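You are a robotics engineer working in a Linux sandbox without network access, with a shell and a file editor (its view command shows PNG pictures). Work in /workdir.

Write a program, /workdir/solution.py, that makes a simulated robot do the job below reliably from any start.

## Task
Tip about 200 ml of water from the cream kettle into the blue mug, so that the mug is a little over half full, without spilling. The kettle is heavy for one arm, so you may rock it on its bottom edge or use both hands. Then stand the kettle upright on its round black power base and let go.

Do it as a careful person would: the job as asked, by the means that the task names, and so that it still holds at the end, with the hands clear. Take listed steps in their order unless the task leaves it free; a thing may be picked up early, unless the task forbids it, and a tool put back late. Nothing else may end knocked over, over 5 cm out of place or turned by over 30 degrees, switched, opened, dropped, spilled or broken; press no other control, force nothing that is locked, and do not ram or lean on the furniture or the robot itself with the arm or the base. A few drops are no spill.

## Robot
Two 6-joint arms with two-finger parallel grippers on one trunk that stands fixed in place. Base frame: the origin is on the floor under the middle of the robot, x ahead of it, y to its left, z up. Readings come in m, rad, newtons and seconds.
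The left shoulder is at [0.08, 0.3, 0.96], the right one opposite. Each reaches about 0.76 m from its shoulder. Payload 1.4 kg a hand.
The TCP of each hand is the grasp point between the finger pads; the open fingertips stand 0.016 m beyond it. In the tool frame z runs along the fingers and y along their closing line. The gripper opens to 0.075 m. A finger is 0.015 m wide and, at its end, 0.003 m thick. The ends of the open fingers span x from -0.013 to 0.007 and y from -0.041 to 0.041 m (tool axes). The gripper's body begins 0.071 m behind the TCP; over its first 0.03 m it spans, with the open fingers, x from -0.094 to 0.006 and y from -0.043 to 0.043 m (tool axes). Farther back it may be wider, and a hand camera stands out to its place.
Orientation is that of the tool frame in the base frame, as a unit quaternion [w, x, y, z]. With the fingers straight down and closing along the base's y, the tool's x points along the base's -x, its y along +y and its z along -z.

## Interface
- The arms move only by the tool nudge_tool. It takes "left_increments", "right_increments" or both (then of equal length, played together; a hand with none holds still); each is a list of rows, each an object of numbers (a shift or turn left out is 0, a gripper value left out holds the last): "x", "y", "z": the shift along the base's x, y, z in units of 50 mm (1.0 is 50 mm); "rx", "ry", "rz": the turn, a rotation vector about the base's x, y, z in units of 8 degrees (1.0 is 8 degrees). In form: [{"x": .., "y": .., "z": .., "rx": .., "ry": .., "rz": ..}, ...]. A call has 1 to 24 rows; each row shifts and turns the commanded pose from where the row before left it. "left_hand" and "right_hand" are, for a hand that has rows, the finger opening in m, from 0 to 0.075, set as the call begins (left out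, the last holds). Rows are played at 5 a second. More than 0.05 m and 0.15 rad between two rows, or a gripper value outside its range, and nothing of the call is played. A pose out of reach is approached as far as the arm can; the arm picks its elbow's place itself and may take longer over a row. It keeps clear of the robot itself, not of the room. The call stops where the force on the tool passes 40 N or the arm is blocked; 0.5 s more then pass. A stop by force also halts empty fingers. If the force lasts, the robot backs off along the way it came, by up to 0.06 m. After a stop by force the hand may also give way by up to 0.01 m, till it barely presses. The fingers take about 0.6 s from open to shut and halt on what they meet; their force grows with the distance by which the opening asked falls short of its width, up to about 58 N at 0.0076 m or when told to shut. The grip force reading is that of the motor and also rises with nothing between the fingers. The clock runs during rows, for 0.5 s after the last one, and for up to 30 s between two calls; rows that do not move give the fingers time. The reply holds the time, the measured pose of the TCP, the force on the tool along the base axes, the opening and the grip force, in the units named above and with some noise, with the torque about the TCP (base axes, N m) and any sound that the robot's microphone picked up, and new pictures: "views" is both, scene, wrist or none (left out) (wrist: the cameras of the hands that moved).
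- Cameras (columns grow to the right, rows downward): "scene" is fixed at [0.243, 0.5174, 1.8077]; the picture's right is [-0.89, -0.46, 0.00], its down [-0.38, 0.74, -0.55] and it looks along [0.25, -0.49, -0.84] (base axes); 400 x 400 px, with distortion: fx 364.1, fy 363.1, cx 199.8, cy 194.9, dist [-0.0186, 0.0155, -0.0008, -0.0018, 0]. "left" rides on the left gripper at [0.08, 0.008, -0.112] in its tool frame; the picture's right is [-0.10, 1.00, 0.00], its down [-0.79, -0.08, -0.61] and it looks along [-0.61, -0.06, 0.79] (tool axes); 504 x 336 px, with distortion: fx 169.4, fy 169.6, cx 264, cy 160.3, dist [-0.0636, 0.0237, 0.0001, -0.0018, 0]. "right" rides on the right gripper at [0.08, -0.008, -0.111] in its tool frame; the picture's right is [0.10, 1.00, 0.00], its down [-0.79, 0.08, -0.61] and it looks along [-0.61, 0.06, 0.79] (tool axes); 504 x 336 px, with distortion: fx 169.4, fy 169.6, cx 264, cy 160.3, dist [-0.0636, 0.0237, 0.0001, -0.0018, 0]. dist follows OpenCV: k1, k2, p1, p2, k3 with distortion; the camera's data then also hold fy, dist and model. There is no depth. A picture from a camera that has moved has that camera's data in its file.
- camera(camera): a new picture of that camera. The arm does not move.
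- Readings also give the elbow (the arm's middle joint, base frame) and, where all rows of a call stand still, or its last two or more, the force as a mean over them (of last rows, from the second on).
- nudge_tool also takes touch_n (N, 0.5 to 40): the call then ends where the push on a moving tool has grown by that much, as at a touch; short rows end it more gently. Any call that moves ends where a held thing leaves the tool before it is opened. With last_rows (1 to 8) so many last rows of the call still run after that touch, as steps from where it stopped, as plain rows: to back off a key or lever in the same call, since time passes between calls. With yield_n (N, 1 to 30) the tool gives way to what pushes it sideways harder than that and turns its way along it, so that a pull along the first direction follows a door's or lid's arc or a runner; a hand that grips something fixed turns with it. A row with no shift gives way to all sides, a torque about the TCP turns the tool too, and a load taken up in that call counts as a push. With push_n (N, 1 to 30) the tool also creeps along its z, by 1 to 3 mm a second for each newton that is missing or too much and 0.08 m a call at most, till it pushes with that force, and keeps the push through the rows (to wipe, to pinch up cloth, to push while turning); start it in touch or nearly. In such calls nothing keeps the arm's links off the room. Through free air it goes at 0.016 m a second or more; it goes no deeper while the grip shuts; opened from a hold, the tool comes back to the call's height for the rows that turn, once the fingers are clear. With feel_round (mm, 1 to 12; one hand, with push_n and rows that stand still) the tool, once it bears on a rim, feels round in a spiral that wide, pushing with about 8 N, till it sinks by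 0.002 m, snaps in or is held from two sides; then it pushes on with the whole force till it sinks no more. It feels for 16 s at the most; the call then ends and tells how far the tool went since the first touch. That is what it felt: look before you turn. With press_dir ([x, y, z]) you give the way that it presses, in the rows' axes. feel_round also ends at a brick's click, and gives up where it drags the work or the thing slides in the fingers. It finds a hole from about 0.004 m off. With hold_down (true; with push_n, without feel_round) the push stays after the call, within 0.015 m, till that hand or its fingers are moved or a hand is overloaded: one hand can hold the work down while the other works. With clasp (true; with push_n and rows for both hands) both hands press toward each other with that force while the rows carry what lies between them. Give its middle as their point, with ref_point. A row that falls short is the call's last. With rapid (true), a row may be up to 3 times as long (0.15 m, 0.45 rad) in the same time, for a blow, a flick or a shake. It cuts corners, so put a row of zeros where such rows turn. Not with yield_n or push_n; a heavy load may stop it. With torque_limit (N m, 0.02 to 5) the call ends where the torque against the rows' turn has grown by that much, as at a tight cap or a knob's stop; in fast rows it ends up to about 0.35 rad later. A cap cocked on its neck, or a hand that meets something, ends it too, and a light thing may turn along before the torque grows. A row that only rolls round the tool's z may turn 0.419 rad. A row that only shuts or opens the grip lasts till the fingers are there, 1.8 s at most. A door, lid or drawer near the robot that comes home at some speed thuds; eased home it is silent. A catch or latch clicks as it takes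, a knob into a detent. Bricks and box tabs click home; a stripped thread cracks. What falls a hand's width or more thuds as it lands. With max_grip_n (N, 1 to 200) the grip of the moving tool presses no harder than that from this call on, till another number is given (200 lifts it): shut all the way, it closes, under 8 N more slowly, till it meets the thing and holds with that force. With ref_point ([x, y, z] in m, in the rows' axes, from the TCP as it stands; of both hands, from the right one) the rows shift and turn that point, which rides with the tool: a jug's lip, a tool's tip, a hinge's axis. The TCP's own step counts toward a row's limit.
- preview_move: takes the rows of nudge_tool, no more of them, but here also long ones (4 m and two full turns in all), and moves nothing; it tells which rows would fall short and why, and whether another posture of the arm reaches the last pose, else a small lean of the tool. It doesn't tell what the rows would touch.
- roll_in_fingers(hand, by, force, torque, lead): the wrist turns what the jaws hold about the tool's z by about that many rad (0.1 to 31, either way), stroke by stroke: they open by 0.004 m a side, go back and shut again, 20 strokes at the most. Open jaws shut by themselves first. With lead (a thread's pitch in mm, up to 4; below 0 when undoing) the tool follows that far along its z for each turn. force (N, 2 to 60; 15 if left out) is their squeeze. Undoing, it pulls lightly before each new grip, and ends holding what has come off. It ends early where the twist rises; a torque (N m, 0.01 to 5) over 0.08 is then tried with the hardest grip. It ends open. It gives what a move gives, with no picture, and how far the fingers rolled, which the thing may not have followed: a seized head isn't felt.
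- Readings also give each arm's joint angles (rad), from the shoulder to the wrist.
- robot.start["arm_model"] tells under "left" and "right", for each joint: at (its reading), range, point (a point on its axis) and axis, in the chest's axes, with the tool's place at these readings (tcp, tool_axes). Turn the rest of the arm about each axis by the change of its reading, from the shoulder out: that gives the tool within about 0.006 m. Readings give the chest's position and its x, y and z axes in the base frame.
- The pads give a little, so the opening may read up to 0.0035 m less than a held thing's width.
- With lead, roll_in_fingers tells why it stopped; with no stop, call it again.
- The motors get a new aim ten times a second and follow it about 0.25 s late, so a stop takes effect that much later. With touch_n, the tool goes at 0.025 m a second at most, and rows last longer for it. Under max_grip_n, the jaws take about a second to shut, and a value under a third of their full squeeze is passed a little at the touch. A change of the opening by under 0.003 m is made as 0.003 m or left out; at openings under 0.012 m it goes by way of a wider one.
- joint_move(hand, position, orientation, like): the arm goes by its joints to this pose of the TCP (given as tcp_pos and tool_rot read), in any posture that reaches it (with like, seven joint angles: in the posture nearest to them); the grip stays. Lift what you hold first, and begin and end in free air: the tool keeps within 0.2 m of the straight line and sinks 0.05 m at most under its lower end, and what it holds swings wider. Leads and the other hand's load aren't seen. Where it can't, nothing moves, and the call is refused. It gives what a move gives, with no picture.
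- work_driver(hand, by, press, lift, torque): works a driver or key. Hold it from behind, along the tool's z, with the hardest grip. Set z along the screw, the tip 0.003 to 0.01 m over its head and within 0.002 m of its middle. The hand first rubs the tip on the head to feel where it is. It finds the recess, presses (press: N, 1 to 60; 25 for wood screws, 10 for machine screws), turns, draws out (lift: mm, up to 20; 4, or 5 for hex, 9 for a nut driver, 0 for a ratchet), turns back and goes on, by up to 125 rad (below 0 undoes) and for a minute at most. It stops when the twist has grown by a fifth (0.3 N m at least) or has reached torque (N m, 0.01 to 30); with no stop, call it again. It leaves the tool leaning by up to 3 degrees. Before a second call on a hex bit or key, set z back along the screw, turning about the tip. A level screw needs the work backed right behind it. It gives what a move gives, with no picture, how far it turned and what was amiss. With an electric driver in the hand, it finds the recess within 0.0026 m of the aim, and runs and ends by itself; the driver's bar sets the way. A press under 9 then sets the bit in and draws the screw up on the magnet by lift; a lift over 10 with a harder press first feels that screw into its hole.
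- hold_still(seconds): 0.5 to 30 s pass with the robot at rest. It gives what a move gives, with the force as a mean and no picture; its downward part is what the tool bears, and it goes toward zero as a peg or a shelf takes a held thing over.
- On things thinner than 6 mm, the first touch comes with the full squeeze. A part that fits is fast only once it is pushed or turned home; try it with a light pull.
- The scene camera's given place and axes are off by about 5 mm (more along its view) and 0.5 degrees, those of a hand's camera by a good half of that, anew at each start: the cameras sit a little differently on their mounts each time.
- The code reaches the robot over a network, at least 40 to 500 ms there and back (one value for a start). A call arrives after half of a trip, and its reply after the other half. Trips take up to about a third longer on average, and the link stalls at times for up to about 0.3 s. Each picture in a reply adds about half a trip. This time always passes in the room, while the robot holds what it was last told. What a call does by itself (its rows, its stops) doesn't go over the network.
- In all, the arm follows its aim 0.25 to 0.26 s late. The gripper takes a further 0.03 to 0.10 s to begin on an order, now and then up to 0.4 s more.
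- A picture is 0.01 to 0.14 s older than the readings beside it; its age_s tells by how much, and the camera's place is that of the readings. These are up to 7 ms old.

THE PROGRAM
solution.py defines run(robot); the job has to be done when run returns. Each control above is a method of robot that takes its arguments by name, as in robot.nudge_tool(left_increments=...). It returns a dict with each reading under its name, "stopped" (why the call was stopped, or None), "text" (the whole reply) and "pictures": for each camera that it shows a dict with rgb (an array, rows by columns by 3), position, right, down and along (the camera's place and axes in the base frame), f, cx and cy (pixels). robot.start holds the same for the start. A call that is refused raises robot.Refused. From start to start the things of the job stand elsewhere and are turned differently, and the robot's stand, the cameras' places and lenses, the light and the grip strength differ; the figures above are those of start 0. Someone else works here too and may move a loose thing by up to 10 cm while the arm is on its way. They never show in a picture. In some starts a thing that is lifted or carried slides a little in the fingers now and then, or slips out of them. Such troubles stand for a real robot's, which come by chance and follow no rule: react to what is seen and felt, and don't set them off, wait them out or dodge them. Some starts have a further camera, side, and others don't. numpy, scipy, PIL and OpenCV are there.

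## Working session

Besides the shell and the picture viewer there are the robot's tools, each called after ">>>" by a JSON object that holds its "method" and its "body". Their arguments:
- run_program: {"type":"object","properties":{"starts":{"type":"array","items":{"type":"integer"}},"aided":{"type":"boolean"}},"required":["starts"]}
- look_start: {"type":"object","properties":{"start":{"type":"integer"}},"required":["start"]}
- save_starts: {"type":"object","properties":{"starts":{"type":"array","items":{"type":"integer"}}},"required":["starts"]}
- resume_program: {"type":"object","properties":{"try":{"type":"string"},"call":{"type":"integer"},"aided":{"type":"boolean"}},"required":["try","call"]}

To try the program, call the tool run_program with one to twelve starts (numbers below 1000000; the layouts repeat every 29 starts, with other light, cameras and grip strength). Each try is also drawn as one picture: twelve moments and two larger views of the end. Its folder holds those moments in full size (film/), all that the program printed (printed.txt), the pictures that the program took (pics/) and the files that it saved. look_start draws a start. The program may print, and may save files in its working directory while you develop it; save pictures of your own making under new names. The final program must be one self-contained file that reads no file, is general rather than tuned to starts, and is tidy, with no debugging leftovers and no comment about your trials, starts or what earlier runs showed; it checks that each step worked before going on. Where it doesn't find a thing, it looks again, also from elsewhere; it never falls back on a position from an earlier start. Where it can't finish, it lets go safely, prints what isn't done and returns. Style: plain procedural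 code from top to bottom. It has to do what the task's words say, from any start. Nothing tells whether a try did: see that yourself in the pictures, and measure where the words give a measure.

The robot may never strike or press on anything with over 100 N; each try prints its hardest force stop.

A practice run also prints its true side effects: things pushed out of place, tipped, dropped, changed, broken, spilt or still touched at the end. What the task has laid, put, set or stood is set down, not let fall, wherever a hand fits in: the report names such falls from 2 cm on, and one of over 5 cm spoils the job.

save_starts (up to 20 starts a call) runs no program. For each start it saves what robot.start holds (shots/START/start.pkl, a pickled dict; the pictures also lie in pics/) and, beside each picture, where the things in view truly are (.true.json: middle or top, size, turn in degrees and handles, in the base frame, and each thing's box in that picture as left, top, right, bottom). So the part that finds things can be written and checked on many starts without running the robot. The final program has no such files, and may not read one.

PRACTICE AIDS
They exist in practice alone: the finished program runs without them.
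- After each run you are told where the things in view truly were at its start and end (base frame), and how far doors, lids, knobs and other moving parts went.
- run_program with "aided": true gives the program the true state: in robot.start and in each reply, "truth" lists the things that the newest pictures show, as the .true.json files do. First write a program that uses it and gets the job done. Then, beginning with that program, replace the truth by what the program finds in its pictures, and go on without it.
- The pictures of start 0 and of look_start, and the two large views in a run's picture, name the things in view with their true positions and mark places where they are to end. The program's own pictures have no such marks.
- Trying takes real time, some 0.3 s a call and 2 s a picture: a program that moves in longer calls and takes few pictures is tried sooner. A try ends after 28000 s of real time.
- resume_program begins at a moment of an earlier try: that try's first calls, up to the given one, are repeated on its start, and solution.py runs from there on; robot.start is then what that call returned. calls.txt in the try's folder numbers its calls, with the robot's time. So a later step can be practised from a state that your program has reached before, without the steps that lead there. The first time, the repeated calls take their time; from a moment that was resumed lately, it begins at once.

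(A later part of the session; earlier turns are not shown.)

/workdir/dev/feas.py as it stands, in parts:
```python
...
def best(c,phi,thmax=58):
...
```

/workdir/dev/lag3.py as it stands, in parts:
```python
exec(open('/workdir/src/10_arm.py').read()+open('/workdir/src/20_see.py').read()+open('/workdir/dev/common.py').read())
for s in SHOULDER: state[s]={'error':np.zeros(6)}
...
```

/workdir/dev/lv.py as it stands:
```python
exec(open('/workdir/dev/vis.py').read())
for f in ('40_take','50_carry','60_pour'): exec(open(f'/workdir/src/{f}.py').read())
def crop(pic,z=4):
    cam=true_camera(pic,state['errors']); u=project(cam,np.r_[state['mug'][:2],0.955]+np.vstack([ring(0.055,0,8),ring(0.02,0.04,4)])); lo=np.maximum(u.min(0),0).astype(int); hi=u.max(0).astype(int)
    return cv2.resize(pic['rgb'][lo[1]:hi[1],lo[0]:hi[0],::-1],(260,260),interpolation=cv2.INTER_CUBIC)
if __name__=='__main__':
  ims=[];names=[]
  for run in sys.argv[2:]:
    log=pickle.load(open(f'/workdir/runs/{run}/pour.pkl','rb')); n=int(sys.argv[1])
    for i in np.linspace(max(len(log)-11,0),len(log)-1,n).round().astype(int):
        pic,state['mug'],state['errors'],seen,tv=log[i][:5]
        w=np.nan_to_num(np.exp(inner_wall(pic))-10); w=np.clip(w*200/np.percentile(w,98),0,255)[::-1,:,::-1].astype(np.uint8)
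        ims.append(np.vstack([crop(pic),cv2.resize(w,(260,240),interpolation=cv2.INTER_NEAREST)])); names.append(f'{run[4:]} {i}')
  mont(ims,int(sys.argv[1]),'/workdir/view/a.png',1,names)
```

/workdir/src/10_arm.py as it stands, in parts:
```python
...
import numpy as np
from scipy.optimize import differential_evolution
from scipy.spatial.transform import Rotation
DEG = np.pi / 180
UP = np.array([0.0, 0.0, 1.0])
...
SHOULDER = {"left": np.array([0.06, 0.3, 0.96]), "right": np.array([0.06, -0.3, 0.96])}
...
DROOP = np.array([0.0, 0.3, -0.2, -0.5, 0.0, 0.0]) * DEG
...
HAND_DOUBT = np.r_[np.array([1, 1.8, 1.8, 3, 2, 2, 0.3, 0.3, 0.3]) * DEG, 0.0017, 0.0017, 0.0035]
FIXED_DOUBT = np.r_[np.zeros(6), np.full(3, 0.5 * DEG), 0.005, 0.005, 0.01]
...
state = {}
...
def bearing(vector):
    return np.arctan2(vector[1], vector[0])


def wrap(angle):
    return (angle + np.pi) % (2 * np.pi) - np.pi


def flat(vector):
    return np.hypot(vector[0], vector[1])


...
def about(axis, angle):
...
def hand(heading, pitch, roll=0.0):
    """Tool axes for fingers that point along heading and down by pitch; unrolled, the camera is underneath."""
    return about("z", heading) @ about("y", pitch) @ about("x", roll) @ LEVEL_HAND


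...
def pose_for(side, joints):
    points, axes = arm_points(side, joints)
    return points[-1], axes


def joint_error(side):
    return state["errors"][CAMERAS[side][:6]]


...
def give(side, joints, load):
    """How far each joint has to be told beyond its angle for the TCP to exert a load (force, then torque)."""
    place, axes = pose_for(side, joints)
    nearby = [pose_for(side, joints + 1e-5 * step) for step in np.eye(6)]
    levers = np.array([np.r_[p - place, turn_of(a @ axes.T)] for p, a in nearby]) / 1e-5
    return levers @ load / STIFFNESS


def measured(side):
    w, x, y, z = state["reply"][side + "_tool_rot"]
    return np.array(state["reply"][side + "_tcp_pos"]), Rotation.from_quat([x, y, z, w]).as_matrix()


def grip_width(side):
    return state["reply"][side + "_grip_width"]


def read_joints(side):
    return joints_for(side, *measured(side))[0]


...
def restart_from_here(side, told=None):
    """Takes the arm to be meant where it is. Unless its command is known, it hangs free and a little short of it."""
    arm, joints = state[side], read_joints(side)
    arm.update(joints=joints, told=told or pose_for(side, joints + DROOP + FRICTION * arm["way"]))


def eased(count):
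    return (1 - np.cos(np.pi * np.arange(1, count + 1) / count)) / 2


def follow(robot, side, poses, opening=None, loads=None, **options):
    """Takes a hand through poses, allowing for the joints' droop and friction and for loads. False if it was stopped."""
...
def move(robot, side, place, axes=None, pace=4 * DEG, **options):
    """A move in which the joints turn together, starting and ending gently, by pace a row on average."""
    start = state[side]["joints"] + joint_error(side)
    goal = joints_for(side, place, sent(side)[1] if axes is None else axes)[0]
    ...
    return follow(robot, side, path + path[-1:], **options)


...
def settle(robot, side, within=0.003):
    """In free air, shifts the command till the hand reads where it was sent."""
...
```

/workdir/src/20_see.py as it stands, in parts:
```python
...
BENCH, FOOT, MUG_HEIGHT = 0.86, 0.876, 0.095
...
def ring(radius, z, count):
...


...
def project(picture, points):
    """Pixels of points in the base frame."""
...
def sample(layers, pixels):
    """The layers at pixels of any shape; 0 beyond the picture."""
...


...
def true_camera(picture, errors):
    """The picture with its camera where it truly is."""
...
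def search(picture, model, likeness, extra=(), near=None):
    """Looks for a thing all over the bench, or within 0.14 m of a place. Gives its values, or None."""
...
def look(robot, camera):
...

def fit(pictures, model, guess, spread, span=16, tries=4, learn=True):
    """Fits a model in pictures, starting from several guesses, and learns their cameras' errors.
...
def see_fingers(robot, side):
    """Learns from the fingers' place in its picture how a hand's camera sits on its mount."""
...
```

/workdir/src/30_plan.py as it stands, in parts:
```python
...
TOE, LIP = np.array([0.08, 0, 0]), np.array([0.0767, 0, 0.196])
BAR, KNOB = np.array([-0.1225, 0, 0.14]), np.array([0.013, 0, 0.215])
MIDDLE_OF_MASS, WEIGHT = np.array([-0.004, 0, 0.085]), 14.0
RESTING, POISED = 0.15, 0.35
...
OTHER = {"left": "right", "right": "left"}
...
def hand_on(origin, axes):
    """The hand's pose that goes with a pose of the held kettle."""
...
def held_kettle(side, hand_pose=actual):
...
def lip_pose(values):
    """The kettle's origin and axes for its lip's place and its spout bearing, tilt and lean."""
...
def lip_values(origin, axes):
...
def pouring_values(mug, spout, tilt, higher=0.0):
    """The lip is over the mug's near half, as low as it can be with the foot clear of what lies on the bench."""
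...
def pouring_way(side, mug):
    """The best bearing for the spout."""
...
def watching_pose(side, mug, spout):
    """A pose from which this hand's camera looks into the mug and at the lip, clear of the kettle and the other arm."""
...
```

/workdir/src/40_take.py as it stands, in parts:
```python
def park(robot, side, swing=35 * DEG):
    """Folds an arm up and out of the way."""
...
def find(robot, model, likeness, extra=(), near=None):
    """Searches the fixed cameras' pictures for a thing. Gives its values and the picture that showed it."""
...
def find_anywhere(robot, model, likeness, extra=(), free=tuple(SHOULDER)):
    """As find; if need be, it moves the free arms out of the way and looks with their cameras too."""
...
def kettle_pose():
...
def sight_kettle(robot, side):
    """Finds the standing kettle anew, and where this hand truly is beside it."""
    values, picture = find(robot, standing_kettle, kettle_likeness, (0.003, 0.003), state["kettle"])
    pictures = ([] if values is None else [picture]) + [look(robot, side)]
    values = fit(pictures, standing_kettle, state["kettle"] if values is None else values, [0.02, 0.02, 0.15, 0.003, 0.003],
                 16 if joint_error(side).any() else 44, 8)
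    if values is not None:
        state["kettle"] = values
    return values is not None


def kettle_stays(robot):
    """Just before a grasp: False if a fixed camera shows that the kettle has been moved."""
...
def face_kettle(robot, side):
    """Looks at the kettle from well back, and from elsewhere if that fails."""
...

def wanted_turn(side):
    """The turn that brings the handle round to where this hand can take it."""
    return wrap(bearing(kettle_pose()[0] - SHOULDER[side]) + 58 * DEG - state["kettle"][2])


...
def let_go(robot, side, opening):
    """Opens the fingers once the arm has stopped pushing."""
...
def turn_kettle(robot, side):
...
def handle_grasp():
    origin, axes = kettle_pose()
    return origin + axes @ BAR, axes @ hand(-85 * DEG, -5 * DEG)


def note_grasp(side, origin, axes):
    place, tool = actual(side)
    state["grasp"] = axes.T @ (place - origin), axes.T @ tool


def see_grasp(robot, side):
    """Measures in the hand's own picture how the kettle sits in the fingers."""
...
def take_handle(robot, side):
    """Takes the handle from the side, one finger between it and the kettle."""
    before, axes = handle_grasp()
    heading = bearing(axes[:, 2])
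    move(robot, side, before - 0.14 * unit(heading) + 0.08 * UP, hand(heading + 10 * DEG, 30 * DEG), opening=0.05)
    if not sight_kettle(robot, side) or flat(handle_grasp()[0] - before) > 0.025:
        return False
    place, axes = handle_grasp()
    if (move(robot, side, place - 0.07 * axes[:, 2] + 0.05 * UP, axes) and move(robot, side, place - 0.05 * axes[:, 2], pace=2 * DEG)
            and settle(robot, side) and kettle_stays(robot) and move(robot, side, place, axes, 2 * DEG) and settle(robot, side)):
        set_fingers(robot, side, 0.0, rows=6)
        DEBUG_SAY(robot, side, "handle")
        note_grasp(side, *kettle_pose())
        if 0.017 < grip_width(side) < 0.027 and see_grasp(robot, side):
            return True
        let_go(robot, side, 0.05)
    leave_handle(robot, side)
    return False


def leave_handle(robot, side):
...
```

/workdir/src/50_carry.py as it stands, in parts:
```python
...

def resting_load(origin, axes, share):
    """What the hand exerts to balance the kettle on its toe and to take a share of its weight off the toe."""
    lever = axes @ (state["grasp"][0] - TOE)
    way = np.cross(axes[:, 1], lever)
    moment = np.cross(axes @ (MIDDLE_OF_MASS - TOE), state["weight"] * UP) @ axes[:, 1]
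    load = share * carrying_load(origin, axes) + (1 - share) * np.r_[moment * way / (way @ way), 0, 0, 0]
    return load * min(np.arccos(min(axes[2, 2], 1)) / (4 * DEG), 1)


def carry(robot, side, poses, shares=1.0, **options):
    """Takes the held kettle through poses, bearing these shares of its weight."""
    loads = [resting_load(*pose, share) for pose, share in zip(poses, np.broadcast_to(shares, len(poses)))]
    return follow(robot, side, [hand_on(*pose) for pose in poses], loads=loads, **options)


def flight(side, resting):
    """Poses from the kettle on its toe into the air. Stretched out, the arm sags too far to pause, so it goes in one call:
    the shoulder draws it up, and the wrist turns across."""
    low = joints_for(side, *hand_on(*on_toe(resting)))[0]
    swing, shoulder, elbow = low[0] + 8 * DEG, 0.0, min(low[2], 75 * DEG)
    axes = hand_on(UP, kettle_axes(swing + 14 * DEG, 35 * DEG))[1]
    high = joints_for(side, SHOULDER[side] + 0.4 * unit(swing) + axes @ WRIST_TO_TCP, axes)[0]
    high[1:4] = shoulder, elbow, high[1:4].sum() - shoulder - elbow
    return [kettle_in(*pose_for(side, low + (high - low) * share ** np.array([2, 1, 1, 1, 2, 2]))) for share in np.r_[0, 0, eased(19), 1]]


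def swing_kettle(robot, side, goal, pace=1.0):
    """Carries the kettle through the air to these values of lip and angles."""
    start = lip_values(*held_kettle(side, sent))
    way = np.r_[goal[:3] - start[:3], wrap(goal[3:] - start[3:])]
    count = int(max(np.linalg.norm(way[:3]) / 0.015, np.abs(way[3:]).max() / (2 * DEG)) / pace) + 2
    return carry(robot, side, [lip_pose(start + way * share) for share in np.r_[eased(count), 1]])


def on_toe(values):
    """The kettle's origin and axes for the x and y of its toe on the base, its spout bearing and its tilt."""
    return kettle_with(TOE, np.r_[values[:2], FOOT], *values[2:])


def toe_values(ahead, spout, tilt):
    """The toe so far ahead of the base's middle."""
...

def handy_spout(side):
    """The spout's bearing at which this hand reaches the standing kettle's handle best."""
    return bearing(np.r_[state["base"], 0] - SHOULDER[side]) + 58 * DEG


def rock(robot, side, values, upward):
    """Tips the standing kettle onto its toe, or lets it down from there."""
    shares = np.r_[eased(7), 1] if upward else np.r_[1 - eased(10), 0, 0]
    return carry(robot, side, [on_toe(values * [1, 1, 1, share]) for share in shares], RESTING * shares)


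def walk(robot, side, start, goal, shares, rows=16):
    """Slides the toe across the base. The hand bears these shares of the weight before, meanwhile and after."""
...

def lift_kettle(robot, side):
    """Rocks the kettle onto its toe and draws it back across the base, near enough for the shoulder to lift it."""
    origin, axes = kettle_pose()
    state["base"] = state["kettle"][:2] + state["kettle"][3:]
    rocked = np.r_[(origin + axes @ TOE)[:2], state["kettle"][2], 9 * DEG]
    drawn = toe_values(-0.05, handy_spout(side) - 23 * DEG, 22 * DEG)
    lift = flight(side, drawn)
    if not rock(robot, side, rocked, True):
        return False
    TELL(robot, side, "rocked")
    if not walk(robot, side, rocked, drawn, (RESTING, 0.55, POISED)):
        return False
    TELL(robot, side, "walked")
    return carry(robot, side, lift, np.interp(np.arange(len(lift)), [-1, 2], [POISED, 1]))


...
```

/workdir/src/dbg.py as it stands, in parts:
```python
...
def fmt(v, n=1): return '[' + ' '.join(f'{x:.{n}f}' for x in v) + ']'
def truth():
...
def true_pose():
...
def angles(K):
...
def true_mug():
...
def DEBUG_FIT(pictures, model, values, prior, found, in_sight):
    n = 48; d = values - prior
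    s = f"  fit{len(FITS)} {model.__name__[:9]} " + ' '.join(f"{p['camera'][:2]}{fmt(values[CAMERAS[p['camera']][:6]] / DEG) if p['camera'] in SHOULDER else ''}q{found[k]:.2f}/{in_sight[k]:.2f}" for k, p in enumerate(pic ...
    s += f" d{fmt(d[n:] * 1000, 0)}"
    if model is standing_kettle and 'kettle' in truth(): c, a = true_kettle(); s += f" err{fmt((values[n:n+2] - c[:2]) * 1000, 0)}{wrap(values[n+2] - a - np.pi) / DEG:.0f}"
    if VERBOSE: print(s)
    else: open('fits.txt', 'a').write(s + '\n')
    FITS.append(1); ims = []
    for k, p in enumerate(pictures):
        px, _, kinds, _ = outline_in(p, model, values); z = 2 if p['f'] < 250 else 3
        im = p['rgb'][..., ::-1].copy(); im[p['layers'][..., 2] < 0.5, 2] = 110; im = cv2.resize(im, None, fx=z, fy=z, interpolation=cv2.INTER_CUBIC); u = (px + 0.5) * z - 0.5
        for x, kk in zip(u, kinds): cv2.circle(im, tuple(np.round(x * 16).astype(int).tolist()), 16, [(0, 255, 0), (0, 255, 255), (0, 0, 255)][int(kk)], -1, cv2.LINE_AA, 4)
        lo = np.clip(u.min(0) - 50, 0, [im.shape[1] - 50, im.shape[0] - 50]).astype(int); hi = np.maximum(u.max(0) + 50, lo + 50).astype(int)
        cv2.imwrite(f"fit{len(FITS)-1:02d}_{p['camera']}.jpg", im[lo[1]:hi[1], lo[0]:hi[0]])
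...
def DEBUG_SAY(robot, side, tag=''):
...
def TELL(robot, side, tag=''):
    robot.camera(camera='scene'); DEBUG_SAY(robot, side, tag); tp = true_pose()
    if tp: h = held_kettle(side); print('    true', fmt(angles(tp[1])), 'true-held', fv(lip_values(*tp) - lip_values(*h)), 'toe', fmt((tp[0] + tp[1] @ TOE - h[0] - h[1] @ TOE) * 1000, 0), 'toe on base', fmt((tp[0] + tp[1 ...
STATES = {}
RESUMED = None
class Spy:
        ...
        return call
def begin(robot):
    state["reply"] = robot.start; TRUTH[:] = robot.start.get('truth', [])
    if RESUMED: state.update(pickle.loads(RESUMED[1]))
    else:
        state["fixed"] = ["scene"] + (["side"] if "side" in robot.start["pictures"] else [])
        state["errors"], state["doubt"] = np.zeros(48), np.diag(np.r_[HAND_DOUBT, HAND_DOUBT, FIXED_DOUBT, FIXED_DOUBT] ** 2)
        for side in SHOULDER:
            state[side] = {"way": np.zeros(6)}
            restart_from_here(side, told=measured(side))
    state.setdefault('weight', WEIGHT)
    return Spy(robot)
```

>>> {"method": "resume_program", "body": {"try": "057_start10", "call": 214}}

```text
start 10: the program ran to its end; ended at 365 s after 11 calls; force stops 0; side effects: mug blue tipped; spilled 204 ml or g; mug blue was pushed out of place; mug blue was dropped, not set down; something was spilt; picture: runs/058_start10/film.png
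truly, at the start (base frame, m): kettle middle [0.76, -0.013, 0.974], turned -90.0 degrees; mug middle [0.448, 0.079, 0.907], turned -61.0 degrees; kettle base middle [0.76, 0.018, 0.871], turned -90.0 degrees; bench tuner power key middle [0.564, -0.296, 0.882], slid to -0.0 (shut 0.0, open 0.002); bench tuner middle [0.56, -0.25, 0.87], turned -90.0 degrees; ukulele g string middle [0.428, -0.328, 0.929], slid to -0.0 (shut 0.0, open 0.003); ukulele c string middle [0.417, -0.328, 0.929], slid to -0.0 (shut 0.0, open 0.003); ukulele e string middle [0.405, -0.327, 0.929], slid to -0.0 (shut 0.0, open 0.003); ukulele a string middle [0.394, -0.327, 0.929], slid to -0.0 (shut 0.0, open 0.003); ukulele middle [0.41, -0.341, 0.894], turned 178.0 degrees; metronome tempo knob middle [0.622, -0.26, 0.896], turned to 135.0 degrees (shut 0.0, open 270.0); metronome run knob middle [0.622, -0.2, 0.896], turned to 0.0 degrees (shut 0.0, open 90.0); metronome rod middle [0.641, -0.23, 0.99], turned to -0.0 degrees (shut -30.0, open 30.0); metronome middle [0.678, -0.23, 0.965], turned -90.0 degrees; parts scale tare key middle [0.64, -0.455, 0.884], slid to -0.0 (shut 0.0, open 0.002); foam windscreen middle [0.54, -0.53, 0.889]
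truly, at the end (base frame, m): kettle middle [0.737, 0.0, 0.974], turned -139.0 degrees; mug middle [0.886, 0.94, 0.031], turned 105.0 degrees; kettle base middle [0.76, 0.018, 0.871], turned -90.0 degrees; cleaning sponge middle [0.555, 0.088, 0.875]; kettle switch middle [0.656, 0.057, 0.898], turned to 0.0 degrees (shut 0.0, open 14.0); ukulele middle [0.41, -0.341, 0.894], turned 178.0 degrees; kettle lid middle [0.758, 0.017, 1.075], turned to -0.0 degrees (shut 0.0, open 82.0); metronome run knob middle [0.622, -0.2, 0.896], turned to 0.0 degrees (shut 0.0, open 90.0); bench tuner middle [0.56, -0.25, 0.87], turned -90.0 degrees; picks drawer middle [0.508, -0.2, 0.66], slid to 0.0 (shut 0.0, open 0.35)
truly, parts that move: bench tuner power key slides from 0 (shut) to 2 (open) mm: -0 at the start, -0 to -0 on the way, -0 at the end; ukulele g string slides from 0 (shut) to 3 (open) mm: -0 at the start, -0 to -0 on the way, -0 at the end; ukulele c string slides from 0 (shut) to 3 (open) mm: -0 at the start, -0 to -0 on the way, -0 at the end; ukulele e string slides from 0 (shut) to 3 (open) mm: -0 at the start, -0 to -0 on the way, -0 at the end; ukulele a string slides from 0 (shut) to 3 (open) mm: -0 at the start, -0 to -0 on the way, -0 at the end; metronome tempo knob turns from 0 (shut) to 270 (open) degrees: 135 at the start, 135 to 135 on the way, 135 at the end; metronome run knob turns from 0 (shut) to 90 (open) degrees: 0 at the start, 0 to 0 on the way, 0 at the end; metronome rod turns from -30 (shut) to 30 (open) degrees: -0 at the start, -1.4 to -0 on the way, -1.4 at the end
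(np.float64(0.012500000000000002), np.float32(0.025063515))
```

```bash
cd /workdir; python - <<'E'
s=open('src/10_arm.py').read()
s=s.replace("from scipy.optimize import","from scipy.ndimage import median_filter\nfrom scipy.optimize import")
open('src/10_arm.py','w').write(s)

s=open('src/50_carry.py').read()
a=s.index('def resting_load'); s='\n\n'+s[a:]
a=s.index('def carry(');b=s.index('def flight(')
s=s[:a]+'''def holds_handle(side):
    return 0.015 < grip_width(side) < 0.03


def in_air(origin, axes):
    return (origin + axes @ TOE)[2] > FOOT + 0.035


def carry(robot, side, poses, shares=1.0):
    """Takes the held kettle through poses, bearing these shares of its weight. False if it was stopped or lost."""
    loads = [resting_load(*pose, share) for pose, share in zip(poses, np.broadcast_to(shares, len(poses)))]
    if follow(robot, side, [hand_on(*pose) for pose in poses], loads=loads):
        return holds_handle(side)
    state["reply"] = robot.hold_still(seconds=1.5)
    joints, kettle = read_joints(side), held_kettle(side)
    load = resting_load(*kettle, 1.0 if in_air(*kettle) else 0.0) * holds_handle(side)
    restart_from_here(side, told=pose_for(side, joints + DROOP + 0.9 * give(side, joints, load)))
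    return False


'''+s[b:]
a=s.index('def swing_kettle(');b=s.index('def on_toe(')
s=s[:a]+'''def swing_kettle(robot, side, goal):
    """Carries the kettle through the air to these values of lip and angles."""
    for _ in range(2):
        start = lip_values(*held_kettle(side, sent))
        way = np.r_[goal[:3] - start[:3], wrap(goal[3:] - start[3:])]
        count = int(max(np.linalg.norm(way[:3]) / 0.015, np.abs(way[3:]).max() / (2 * DEG))) + 2
        if holds_handle(side) and carry(robot, side, [lip_pose(start + way * share) for share in np.r_[eased(count), 1]]):
            return True
    return False


'''+s[b:]
a=s.index('def lift_kettle(')
s=s[:a]+'''def over_base(side, ahead):
    """Where the kettle takes off and lands: tipped well forward, its handle turned toward the shoulder."""
    return toe_values(ahead, handy_spout(side) - 23 * DEG, 22 * DEG)


def lift_kettle(robot, side):
    """Rocks the kettle onto its toe, draws it back across the base till the shoulder can bear it, and lifts it."""
    origin, axes = kettle_pose()
    rocked, drawn = np.r_[(origin + axes @ TOE)[:2], state["kettle"][2], 9 * DEG], over_base(side, -0.05)
    poses = flight(side, drawn)
    if rock(robot, side, rocked, True) and walk(robot, side, rocked, drawn, (RESTING, 0.55, POISED)):
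        TELL(robot, side, "walked")
        carry(robot, side, poses, np.interp(np.arange(len(poses)), [-1, 2], [POISED, 1]))
        TELL(robot, side, "lifted")
    return holds_handle(side) and in_air(*held_kettle(side))


def sight_base(robot):
    values, picture = find(robot, bare_base, base_likeness, near=state["base"])
    if values is not None:
        values = fit([picture], bare_base, values[:2], [0.01, 0.01], 4, 1, learn=False)
    if values is not None:
        state["base"] = values
    return values is not None


def land_kettle(robot, side):
    """Finds the base again and brings the kettle down with its toe on the middle of it."""
    see_grasp(robot, side)
    sight_base(robot)
    for _ in range(3):
        base, poses = state["base"], flight(side, over_base(side, 0.0))[::-1]
        swing_kettle(robot, side, lip_values(*poses[0]))
        if not sight_base(robot) or flat(state["base"] - base) < 0.008:
            break
    if holds_handle(side):
        carry(robot, side, poses, np.interp(np.arange(len(poses)), [15, 19, 21], [1, 0.85, POISED]))
    TELL(robot, side, "landed")


def seat_miss(robot, guess):
    """How far the kettle's foot is from the middle of its base and how much it leans; None if no camera shows it."""
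    pictures = [look(robot, camera) for camera in state["fixed"]]
    for order in (pictures[::-1], pictures):
        values = fit(order, resting_kettle, np.r_[guess, 0, 0, state["base"]], [0.01, 0.01, 4 * DEG, 2 * DEG, 2 * DEG, 0.006, 0.006], 8, 4, learn=False)
        if values is not None:
            state["kettle"], state["base"] = np.r_[values[:3], values[5:] - values[:2]], values[5:]
            return values[:2] - values[5:], flat(values[3:5])
    return None


def seat_kettle(robot, side):
    """Slides the toe to the base's far rim and lets the kettle down; shifts it till it stands in the middle."""
    origin, axes = held_kettle(side, sent)
    start = np.r_[(origin + axes @ TOE)[:2], lip_values(origin, axes)[3:5]]
    seat = toe_values(TOE[0], handy_spout(side), 10 * DEG)
    if start[3] < 5 * DEG:
        start[3] = seat[3]
        rock(robot, side, start, True)
    walk(robot, side, start, seat, (POISED, 0.85, RESTING))
    for tries_left in range(4, -1, -1):
        rock(robot, side, seat, False)
        seen = seat_miss(robot, np.r_[held_kettle(side)[0][:2], seat[2]])
        TELL(robot, side, f"down {seen}")
        if seen is None or (flat(seen[0]) < 0.005 and seen[1] < 1.5 * DEG) or not tries_left or not holds_handle(side):
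            break
        start, seat = seat, seat - np.r_[1.3 * seen[0], 0, 0]
        rock(robot, side, start, True)
        walk(robot, side, start, seat, (RESTING, 0.9, RESTING), 6)


def kettle_seated(robot):
    seen = seat_miss(robot, state["kettle"][:3])
    return seen is not None and flat(seen[0]) < 0.009 and seen[1] < 1.8 * DEG
'''
open('src/50_carry.py','w').write(s)

s=open('src/40_take.py').read()
s=s.replace('''        state["kettle"] = values
    return values is not None


def kettle_stays''','''        state["kettle"], state["base"] = values, values[:2] + values[3:]
    return values is not None


def kettle_stays''')
s=s.replace('''def wanted_turn(side):
    """The turn that brings the handle round to where this hand can take it."""
    return wrap(bearing(kettle_pose()[0] - SHOULDER[side]) + 58 * DEG - state["kettle"][2])
''','''def handy_spout(side):
    """The spout's bearing at which this hand reaches the standing kettle's handle best."""
    return bearing(np.r_[state["base"], 0] - SHOULDER[side]) + 58 * DEG


def wanted_turn(side):
    return wrap(handy_spout(side) - state["kettle"][2])
''')
s=s.replace("if 0.017 < grip_width(side) < 0.027 and see_grasp","if holds_handle(side) and see_grasp")
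s=s.replace('''def note_grasp(''','''def holds_handle(side):
    return 0.016 < grip_width(side) < 0.029


def note_grasp(''')
s=s.replace("axes @ hand(-85 * DEG, -5 * DEG)","axes @ HAND_ON_BAR")
open('src/40_take.py','w').write(s)
s=open('src/30_plan.py').read()
s=s.replace("MIDDLE_OF_MASS, WEIGHT =","HAND_ON_BAR = hand(-85 * DEG, -5 * DEG)\nMIDDLE_OF_MASS, WEIGHT =")
open('src/30_plan.py','w').write(s)
s=open('src/50_carry.py').read()
a=s.index('def holds_handle');b=s.index('def in_air'); s=s[:a]+s[b:]
a=s.index('def handy_spout');b=s.index('def rock('); s=s[:a]+s[b:]
open('src/50_carry.py','w').write(s)
E
cat > src/60_pour.py <<'E'


# The water's height above the bench at which to stop for 200 ml, what a degree more of tilt adds to it, and its weight per m.
FULL_LEVEL, LEVEL_PER_DEGREE, WEIGHT_PER_LEVEL = 0.057, 0.0065, 34.0
HEIGHTS = np.arange(0.01, 0.09, 0.0005)


def plan_pour(side, mug):
    state["mug"], state["spout"] = mug, pouring_way(side, mug)
    state["watch"] = watching_pose(OTHER[side], mug, state["spout"])


def sight_mug(robot, side):
    """Takes the free hand to where it can watch the pour and finds the mug anew. False if it isn't there."""
    move(robot, side, *state["watch"], opening=0.0)
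    settle(robot, side, 0.005)
    pictures = [look(robot, camera) for camera in state["fixed"] + [side]]
    values = fit(pictures, standing_mug, state["mug"], [0.008, 0.008, 0.1], 16 if joint_error(side).any() else 44, 8)
    if values is None or flat(values - state["mug"]) > 0.025:
        return False
    state["mug"] = values
    return True


def prepare_pour(robot, side):
    """With both hands free: finds the mug, plans the pour, and lets the watching hand learn its place beside the mug."""
    watcher, found = OTHER[side], False
    park(robot, side)
    for _ in range(3):
        mug = find_anywhere(robot, standing_mug, mug_likeness)
        if mug is not None:
            plan_pour(side, mug)
            found = sight_mug(robot, watcher) and sight_mug(robot, watcher)
        park(robot, watcher)
        if found:
            break
    return found


def inner_wall(picture):
    """The mug's far inner wall unrolled, as the log of its colours, a row for each height; NaN where it is hidden."""
    camera, foot = true_camera(picture, state["errors"]), np.r_[state["mug"][:2], BENCH]
    eye = camera["position"] - foot
    points = ring(0.035, 0, 90)[25:66] @ about("z", bearing(-eye)).T + HEIGHTS[:, None, None] * UP
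    at_rim = points + (eye - points) * (MUG_HEIGHT - points[..., 2:]) / (eye[2] - points[..., 2:])
    colours = sample(cv2.GaussianBlur(picture["rgb"].astype(np.float32), (0, 0), 0.6), project(camera, foot + points))
    return np.where(np.linalg.norm(at_rim[..., :2], axis=2, keepdims=True) < 0.033, np.log(colours + 10), np.nan)


def water_level(picture, low, high):
    """The height between low and high at which the inner wall's look changes in a step; None if there is none."""
    wall = inner_wall(picture)
    steps = wall[:-10] - wall[10:]
    clear = np.isfinite(steps[..., 0]).sum(1) > 12
    heights, profile = HEIGHTS[5:-5][clear], np.nanmedian(steps[clear], axis=1)
    profile -= median_filter(profile, (61, 1), mode="reflect")
    strength = np.hypot(profile.mean(1), 1.5 * (profile[:, 2] - profile[:, 0])) * (low < heights) * (heights < high)
    return heights[np.argmax(strength)] if strength.max(initial=0) > 0.04 else None


def next_tilt(tilt):
    """The step in tilt: long while nothing can run out, shorter as the mug fills."""
    if tilt < 58 * DEG:
        return 5 * DEG
    return 2 * DEG if not state["level"] else np.clip(0.6 * (FULL_LEVEL - state["level"]) / LEVEL_PER_DEGREE, 0.5, 1.3) * DEG


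def pour(robot, side):
    """Tips the kettle step by step with its lip over the mug, till the water is high enough or something is amiss."""
    watcher, tilt, higher, step, running = OTHER[side], 50 * DEG, 0.025, 0.0, False
    offset, bias = np.zeros(6), np.zeros(6)
    for _ in range(45):
        wanted = pouring_values(state["mug"], state["spout"], tilt, higher)
        if tilt > 86 * DEG or not swing_kettle(robot, side, wanted + offset):
            break
        picture = look(robot, watcher)
        mug = fit([picture], standing_mug, state["mug"], [0.003, 0.003, 0.05], 4, 1, learn=False)
        if mug is None:
            break
        state["mug"], before = mug, state["level"]
        expected = before + running * LEVEL_PER_DEGREE * step / DEG
        level = water_level(picture, before - 0.003, max(expected, 0.03) + 0.014) if tilt > 55 * DEG else None
        state["level"] = expected if level is None else level
        running = running or state["level"] > before + 0.003
        DEBUG_POUR(robot, side, picture, tilt, level, bias)
        if state["level"] > FULL_LEVEL:
            break
        held = lip_values(*held_kettle(side))
        pictures = [picture] + [look(robot, camera) for camera in state["fixed"][::-1]]
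        seen = fit(pictures, tipped_kettle, held + bias, np.repeat([0.01, 3 * DEG], 3), 12, 3, learn=False)
        if seen is not None:
            bias = seen - held
        miss, dry = wanted - held - bias, tilt < 62 * DEG
        if dry or np.linalg.norm(miss[:3]) > 0.006:
            offset += 0.6 * miss * [1, 1, 1, 0, dry, dry]
        higher, step = 0.0, next_tilt(tilt) * (flat(miss) < 0.01 or tilt < 55 * DEG)
        tilt += step
    state["weight"] = WEIGHT - WEIGHT_PER_LEVEL * state["level"]
    swing_kettle(robot, side, pouring_values(state["mug"], state["spout"], min(tilt, 60 * DEG)) + offset)


def waiting_values():
    return pouring_values(state["mug"], state["spout"], 45 * DEG, 0.06)


def follow_mug(robot, side):
    """With the kettle in hand: looks for the mug from where the watching hand is, then with that hand and the kettle out of the way."""
    mug = search(look(robot, OTHER[side]), standing_mug, mug_likeness, near=state["mug"])
    park(robot, OTHER[side])
    for aside in (waiting_values(), lip_values(*flight(side, over_base(side, 0.0))[-1])):
        if mug is None and swing_kettle(robot, side, aside):
            mug = find(robot, standing_mug, mug_likeness)[0]
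    if mug is not None:
        plan_pour(side, mug)
    return mug is not None


def fill_mug(robot, side):
    """Carries the kettle to the mug and pours, following the mug if it has been moved."""
    for _ in range(4):
        if not swing_kettle(robot, side, waiting_values()):
            break
        see_grasp(robot, side)
        if sight_mug(robot, OTHER[side]):
            pour(robot, side)
            swing_kettle(robot, side, waiting_values())
        if state["level"] > FULL_LEVEL - 0.004 or not follow_mug(robot, side):
            break
    park(robot, OTHER[side])
E
cat > src/70_run.py <<'E'


def get_ready(robot):
    """Sets up what is known at the start, folds both arms away and finds the kettle."""
    state.clear()
    state.update(reply=robot.start, fixed=[camera for camera in ("scene", "side") if camera == "scene" or camera in robot.start["pictures"]],
                 errors=np.zeros(48), doubt=np.diag(np.r_[HAND_DOUBT, HAND_DOUBT, FIXED_DOUBT, FIXED_DOUBT] ** 2),
                 grasp=(BAR, HAND_ON_BAR), weight=WEIGHT, level=0.0)
    for side in SHOULDER:
        state[side] = {"way": np.zeros(6)}
        restart_from_here(side, told=measured(side))
    for side in SHOULDER:
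        park(robot, side)
        see_fingers(robot, side)
    state["kettle"] = find_anywhere(robot, standing_kettle, kettle_likeness, (0.003, 0.003))
    return state["kettle"] is not None


def run(robot):
    if not get_ready(robot):
        print("Not done: the kettle wasn't found, so nothing was poured.")
        return
    side = min(SHOULDER, key=lambda side: flat(kettle_pose()[0] - SHOULDER[side]))
    filled, seated = False, True
    for _ in range(4):
        if not turn_kettle(robot, side):
            break
        if not filled and not (prepare_pour(robot, side) and face_kettle(robot, side)):
            break
        if not take_handle(robot, side):
            continue
        if not filled and lift_kettle(robot, side):
            fill_mug(robot, side)
            land_kettle(robot, side)
        if holds_handle(side):
            seat_kettle(robot, side)
        let_go(robot, side, 0.05)
        leave_handle(robot, side)
        park(robot, side)
        filled, seated = state["level"] > FULL_LEVEL - 0.004, kettle_seated(robot)
        if filled and seated:
            print(f"Done: the water stands {state['level'] * 1000:.0f} mm high in the mug, and the kettle is on its base.")
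            return
    park(robot, side)
    if not filled:
        print("Not done: the mug hasn't got its 200 ml of water.")
    if not seated:
        print("Not done: the kettle wasn't seen to stand squarely on its base.")
E
python - <<'E'
s=open('/workdir/src/dbg.py').read()
a=s.index('def begin(')
s=s[:a]+'''def begin(robot):
    state["reply"] = robot.start; TRUTH[:] = robot.start.get('truth', [])
    if RESUMED: state.update(pickle.loads(RESUMED[1]))
    return Spy(robot)
POUR = []
def DEBUG_POUR(robot, side, picture, tilt, level, bias):
    held = lip_values(*held_kettle(side)); tp = true_pose() if TRUTH else None
    POUR.append(({k: v for k, v in picture.items() if k != 'layers'}, state['mug'], state['errors'], held + bias, tilt, level)); pickle.dump(POUR, open('pour.pkl', 'wb'))
    s = f"pour #{robot.n} t{tilt / DEG:.1f} seen{(held + bias)[4] / DEG:.1f} lip{fmt((held + bias - np.r_[state['mug'][:2], BENCH, 0, 0, 0])[:3] @ about('z', state['spout']) * 1000, 0)} lev{-1 if level is None else level * 1000:.1f} w{grip_width(side) * 1000:.1f}"
    if tp and 'mug' in truth(): s += f" true{fmt((lip_values(*tp)[:3] - true_mug()[0]) @ about('z', state['spout']) * 1000, 0)}"
    say(s)
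def say(*a): print(*a, file=open('log.txt', 'a'))
main = run
def run(robot): main(begin(robot))
'''
s=s.replace("    print(s)\ndef fv","    say(s)\ndef fv").replace("if tp: h = held_kettle(side); print(","if tp: h = held_kettle(side); say(")
s=s.replace("    robot.camera(camera='scene'); DEBUG_SAY(robot, side, tag); tp = true_pose()","    if TRUTH: robot.camera(camera='scene')\n    DEBUG_SAY(robot, side, tag); tp = true_pose() if TRUTH else None")
s=s.replace("else: open('fits.txt', 'a').write(s + '\\n')","else: say(s)")
s=s.replace("    FITS.append(1); ims = []","    FITS.append(1)\n    if len(POUR) > 2 and model in (standing_mug, tipped_kettle) and len(FITS) % 5 and found[-1] > 0.6: return")
open('/workdir/src/dbg.py','w').write(s)
E
touch dev/e0.py; sh dev/mk.sh e0; python - <<'E'
import os; os.chdir('/workdir')
exec(open('/workdir/dev/lv.py').read().split("if __name__")[0])
for run in ('056_start10','058_start10'):
  for pic,state['mug'],state['errors'],*_ in pickle.load(open(f'runs/{run}/pour.pkl','rb')): print(water_level(pic,0,0.08),end=' ')
E
```

```text
None None None None None None None None None 0.013000000000000003 0.014500000000000004 0.02050000000000001 0.024500000000000015 0.03150000000000002 0.04000000000000003 0.047000000000000035 0.05400000000000004 0.060000000000000046 0.06750000000000005 
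```

```bash
cd /workdir; ls; wc -l src/*.py solution.py; cat dev/mk.sh; cat src/10_arm.py
```

```text
dev
pics
runs
shots
solution.py
src
start0
view
   209 src/10_arm.py
   401 src/20_see.py
   141 src/30_plan.py
   191 src/40_take.py
   145 src/50_carry.py
   129 src/60_pour.py
    48 src/70_run.py
    90 src/dbg.py
  1354 solution.py
  2708 total
#!/bin/sh
# mk.sh NAME [RUN CALL [KEY]]
cd /workdir; cat $(ls src/[1-8]*.py) src/dbg.py dev/$1.py > solution.py
[ -n "$2" ] && python -c "
import pickle;print('\\nRESUMED =',repr(($3,pickle.load(open('runs/$2/states.pkl','rb'))[${4:-$3}])))" >> solution.py
python -c "import ast;ast.parse(open('solution.py').read())"
import cv2
import numpy as np
from scipy.ndimage import median_filter
from scipy.optimize import differential_evolution
from scipy.spatial.transform import Rotation

DEG = np.pi / 180
UP = np.array([0.0, 0.0, 1.0])

# The arms: joints are base turn, shoulder, elbow, wrist pitch, wrist yaw and roll.
SHOULDER = {"left": np.array([0.06, 0.3, 0.96]), "right": np.array([0.06, -0.3, 0.96])}
UPPER_ARM, FOREARM, WRIST_LINK, ELBOW_BEND = 0.264, 0.25234, 0.074, 0.24008
WRIST_TO_TCP = np.array([0.044, 0.0, 0.1663])
LEVEL_HAND = np.array([[0, 0, 1.0], [0, 1, 0], [-1, 0, 0]])
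JOINT_LOW = np.array([-140, -85, 19, -86, -86, -116]) * DEG
JOINT_HIGH = np.array([140, 116, 170, 86, 86, 116]) * DEG
STIFFNESS = np.array([80, 80, 80, 10.5, 10.5, 10.5])
FRICTION = np.array([0.2, 0.7, 0.6, 0.45, 0.35, 0.35]) * DEG
DROOP = np.array([0.0, 0.3, -0.2, -0.5, 0.0, 0.0]) * DEG

# Each camera's error has twelve numbers: in the joints of its arm, then a turn and a shift on its mount.
CAMERAS = {"left": np.arange(12), "right": 12 + np.arange(12), "scene": 24 + np.arange(12), "side": 36 + np.arange(12)}
HAND_DOUBT = np.r_[np.array([1, 1.8, 1.8, 3, 2, 2, 0.3, 0.3, 0.3]) * DEG, 0.0017, 0.0017, 0.0035]
FIXED_DOUBT = np.r_[np.zeros(6), np.full(3, 0.5 * DEG), 0.005, 0.005, 0.01]
JOINT_PLAY = 0.25 * DEG

# The newest reply, the cameras' errors and the doubt in them, what each arm was told, and what is known of the things.
state = {}


def unit(angle):
    return np.array([np.cos(angle), np.sin(angle), 0.0])


def bearing(vector):
    return np.arctan2(vector[1], vector[0])


def wrap(angle):
    return (angle + np.pi) % (2 * np.pi) - np.pi


def flat(vector):
    return np.hypot(vector[0], vector[1])


def turn(vector):
    return Rotation.from_rotvec(vector).as_matrix()


def turn_of(matrix):
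    return Rotation.from_matrix(matrix).as_rotvec()


def about(axis, angle):
    c, s = np.cos(angle), np.sin(angle)
    if axis == "x":
        return np.array([[1, 0, 0], [0, c, -s], [0, s, c]])
    if axis == "y":
        return np.array([[c, 0, s], [0, 1, 0], [-s, 0, c]])
    return np.array([[c, -s, 0], [s, c, 0], [0, 0, 1]])


def hand(heading, pitch, roll=0.0):
    """Tool axes for fingers that point along heading and down by pitch; unrolled, the camera is underneath."""
    return about("z", heading) @ about("y", pitch) @ about("x", roll) @ LEVEL_HAND


def joints_for(side, place, axes):
    """Joint angles for a tool pose, and the reach in m that is to spare there."""
    wrist = place - axes @ WRIST_TO_TCP - SHOULDER[side]
    swing = bearing(wrist)
    local = about("z", -swing) @ axes @ LEVEL_HAND.T
    yaw = np.arcsin(np.clip(local[1, 0], -1, 1))
    pitch = np.arctan2(-local[2, 0], local[0, 0])
    rest = (about("y", pitch) @ about("z", yaw)).T @ local
    out = flat(wrist) - 0.02 - WRIST_LINK * np.cos(pitch)
    up = wrist[2] + WRIST_LINK * np.sin(pitch)
    span = np.hypot(out, up)
    reached = min(span, UPPER_ARM + FOREARM - 0.0012)
    bend = np.arccos(max((reached**2 - UPPER_ARM**2 - FOREARM**2) / (2 * UPPER_ARM * FOREARM), -1))
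    shoulder = np.arctan2(out, up) - np.arctan2(FOREARM * np.sin(bend), UPPER_ARM + FOREARM * np.cos(bend))
    elbow = bend + ELBOW_BEND
    angles = [swing, shoulder, elbow, pitch + np.pi / 2 - shoulder - elbow, yaw, np.arctan2(rest[2, 1], rest[1, 1])]
    return np.array(angles), UPPER_ARM + FOREARM - span


def arm_points(side, joints):
    """Shoulder, elbow, forearm's end, wrist and TCP for these joint angles, and the tool axes."""
    swing, shoulder, elbow, wrist_pitch, yaw, roll = joints
    fore, pitch = shoulder + elbow - ELBOW_BEND, shoulder + elbow + wrist_pitch - np.pi / 2
    links = [[0.02, 0, 0], [UPPER_ARM * np.sin(shoulder), 0, UPPER_ARM * np.cos(shoulder)],
             [FOREARM * np.sin(fore), 0, FOREARM * np.cos(fore)],
             [WRIST_LINK * np.cos(pitch), 0, -WRIST_LINK * np.sin(pitch)]]
    points = np.cumsum(links, axis=0) @ about("z", swing).T + SHOULDER[side]
    axes = about("z", swing) @ about("y", pitch) @ about("z", yaw) @ about("x", roll) @ LEVEL_HAND
    return np.vstack([points, points[-1] + axes @ WRIST_TO_TCP]), axes


def pose_for(side, joints):
    points, axes = arm_points(side, joints)
    return points[-1], axes


def joint_error(side):
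    return state["errors"][CAMERAS[side][:6]]


def joints_to(side, place, axes):
    """As joints_for, but as the joints will read: allows for the error last seen in their readings."""
    joints, spare = joints_for(side, place, axes)
    return joints - joint_error(side), spare


def spare_reach(side, place, axes):
    """Reach to spare at a pose; below zero it is too far, or beyond a joint's range."""
    joints, spare = joints_to(side, place, axes)
    beyond = np.delete(np.maximum(JOINT_LOW - joints, joints - JOINT_HIGH), 2).max()
    return min(spare, -0.3 * beyond)


def give(side, joints, load):
    """How far each joint has to be told beyond its angle for the TCP to exert a load (force, then torque)."""
    place, axes = pose_for(side, joints)
    nearby = [pose_for(side, joints + 1e-5 * step) for step in np.eye(6)]
    levers = np.array([np.r_[p - place, turn_of(a @ axes.T)] for p, a in nearby]) / 1e-5
    return levers @ load / STIFFNESS


def measured(side):
    w, x, y, z = state["reply"][side + "_tool_rot"]
    return np.array(state["reply"][side + "_tcp_pos"]), Rotation.from_quat([x, y, z, w]).as_matrix()


def grip_width(side):
    return state["reply"][side + "_grip_width"]


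def read_joints(side):
    return joints_for(side, *measured(side))[0]


def actual(side):
    return pose_for(side, read_joints(side) + joint_error(side))


def sent(side):
    return pose_for(side, state[side]["joints"] + joint_error(side))


def restart_from_here(side, told=None):
    """Takes the arm to be meant where it is. Unless its command is known, it hangs free and a little short of it."""
    arm, joints = state[side], read_joints(side)
    arm.update(joints=joints, told=told or pose_for(side, joints + DROOP + FRICTION * arm["way"]))


def eased(count):
    return (1 - np.cos(np.pi * np.arange(1, count + 1) / count)) / 2


def follow(robot, side, poses, opening=None, loads=None, **options):
    """Takes a hand through poses, allowing for the joints' droop and friction and for loads. False if it was stopped."""
    arm, rows = state[side], []
    for index, (place, axes) in enumerate(poses):
        joints = joints_to(side, place, axes)[0]
        arm["way"] = np.clip(arm["way"] + (joints - arm["joints"]) / (0.4 * DEG), -1, 1)
        arm["joints"] = joints
        aim = joints + DROOP + FRICTION * arm["way"]
        if loads is not None:
            extra = give(side, joints, loads[index])
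            aim = aim + extra + 0.1 * np.abs(extra) * arm["way"]
        (start, start_axes), (goal, goal_axes) = arm["told"], pose_for(side, np.clip(aim, JOINT_LOW, JOINT_HIGH))
        shift, spin = goal - start, turn_of(goal_axes @ start_axes.T)
        count = int(max(np.linalg.norm(shift) / 0.048, np.linalg.norm(spin) / 0.145)) + 1
        rows += [dict(zip(("x", "y", "z", "rx", "ry", "rz"), (np.r_[shift / 0.05, spin / (8 * DEG)] / count).tolist()))] * count
        arm["told"] = goal, goal_axes
    if opening is not None:
        options[side + "_hand"] = opening
    for first in range(0, len(rows), 24):
        state["reply"] = robot.nudge_tool(**{side + "_increments": rows[first:first + 24]}, **options)
        if state["reply"]["stopped"]:
            print(f"The {side} arm was stopped: {state['reply']['stopped'][:90]}")
            restart_from_here(side, told=measured(side))
            return False
    return True


def move(robot, side, place, axes=None, pace=4 * DEG, **options):
    """A move in which the joints turn together, starting and ending gently, by pace a row on average."""
    start = state[side]["joints"] + joint_error(side)
    goal = joints_for(side, place, sent(side)[1] if axes is None else axes)[0]
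    path = [pose_for(side, start + (goal - start) * share) for share in eased(int(np.abs(goal - start).max() / pace) + 2)]
    return follow(robot, side, path + path[-1:], **options)


def set_fingers(robot, side, opening, force=200, rows=5):
    return follow(robot, side, [sent(side)] * rows, opening, max_grip_n=force)


def settle(robot, side, within=0.003):
    """In free air, shifts the command till the hand reads where it was sent."""
    for _ in range(3):
        (place, axes), (goal, goal_axes), (told, told_axes) = actual(side), sent(side), state[side]["told"]
        if np.linalg.norm(place - goal) < within:
            break
        state[side]["told"] = told + 0.7 * (place - goal), turn(0.5 * turn_of(axes @ goal_axes.T)) @ told_axes
        if not follow(robot, side, [sent(side)] * 3):
            return False
    return True
```

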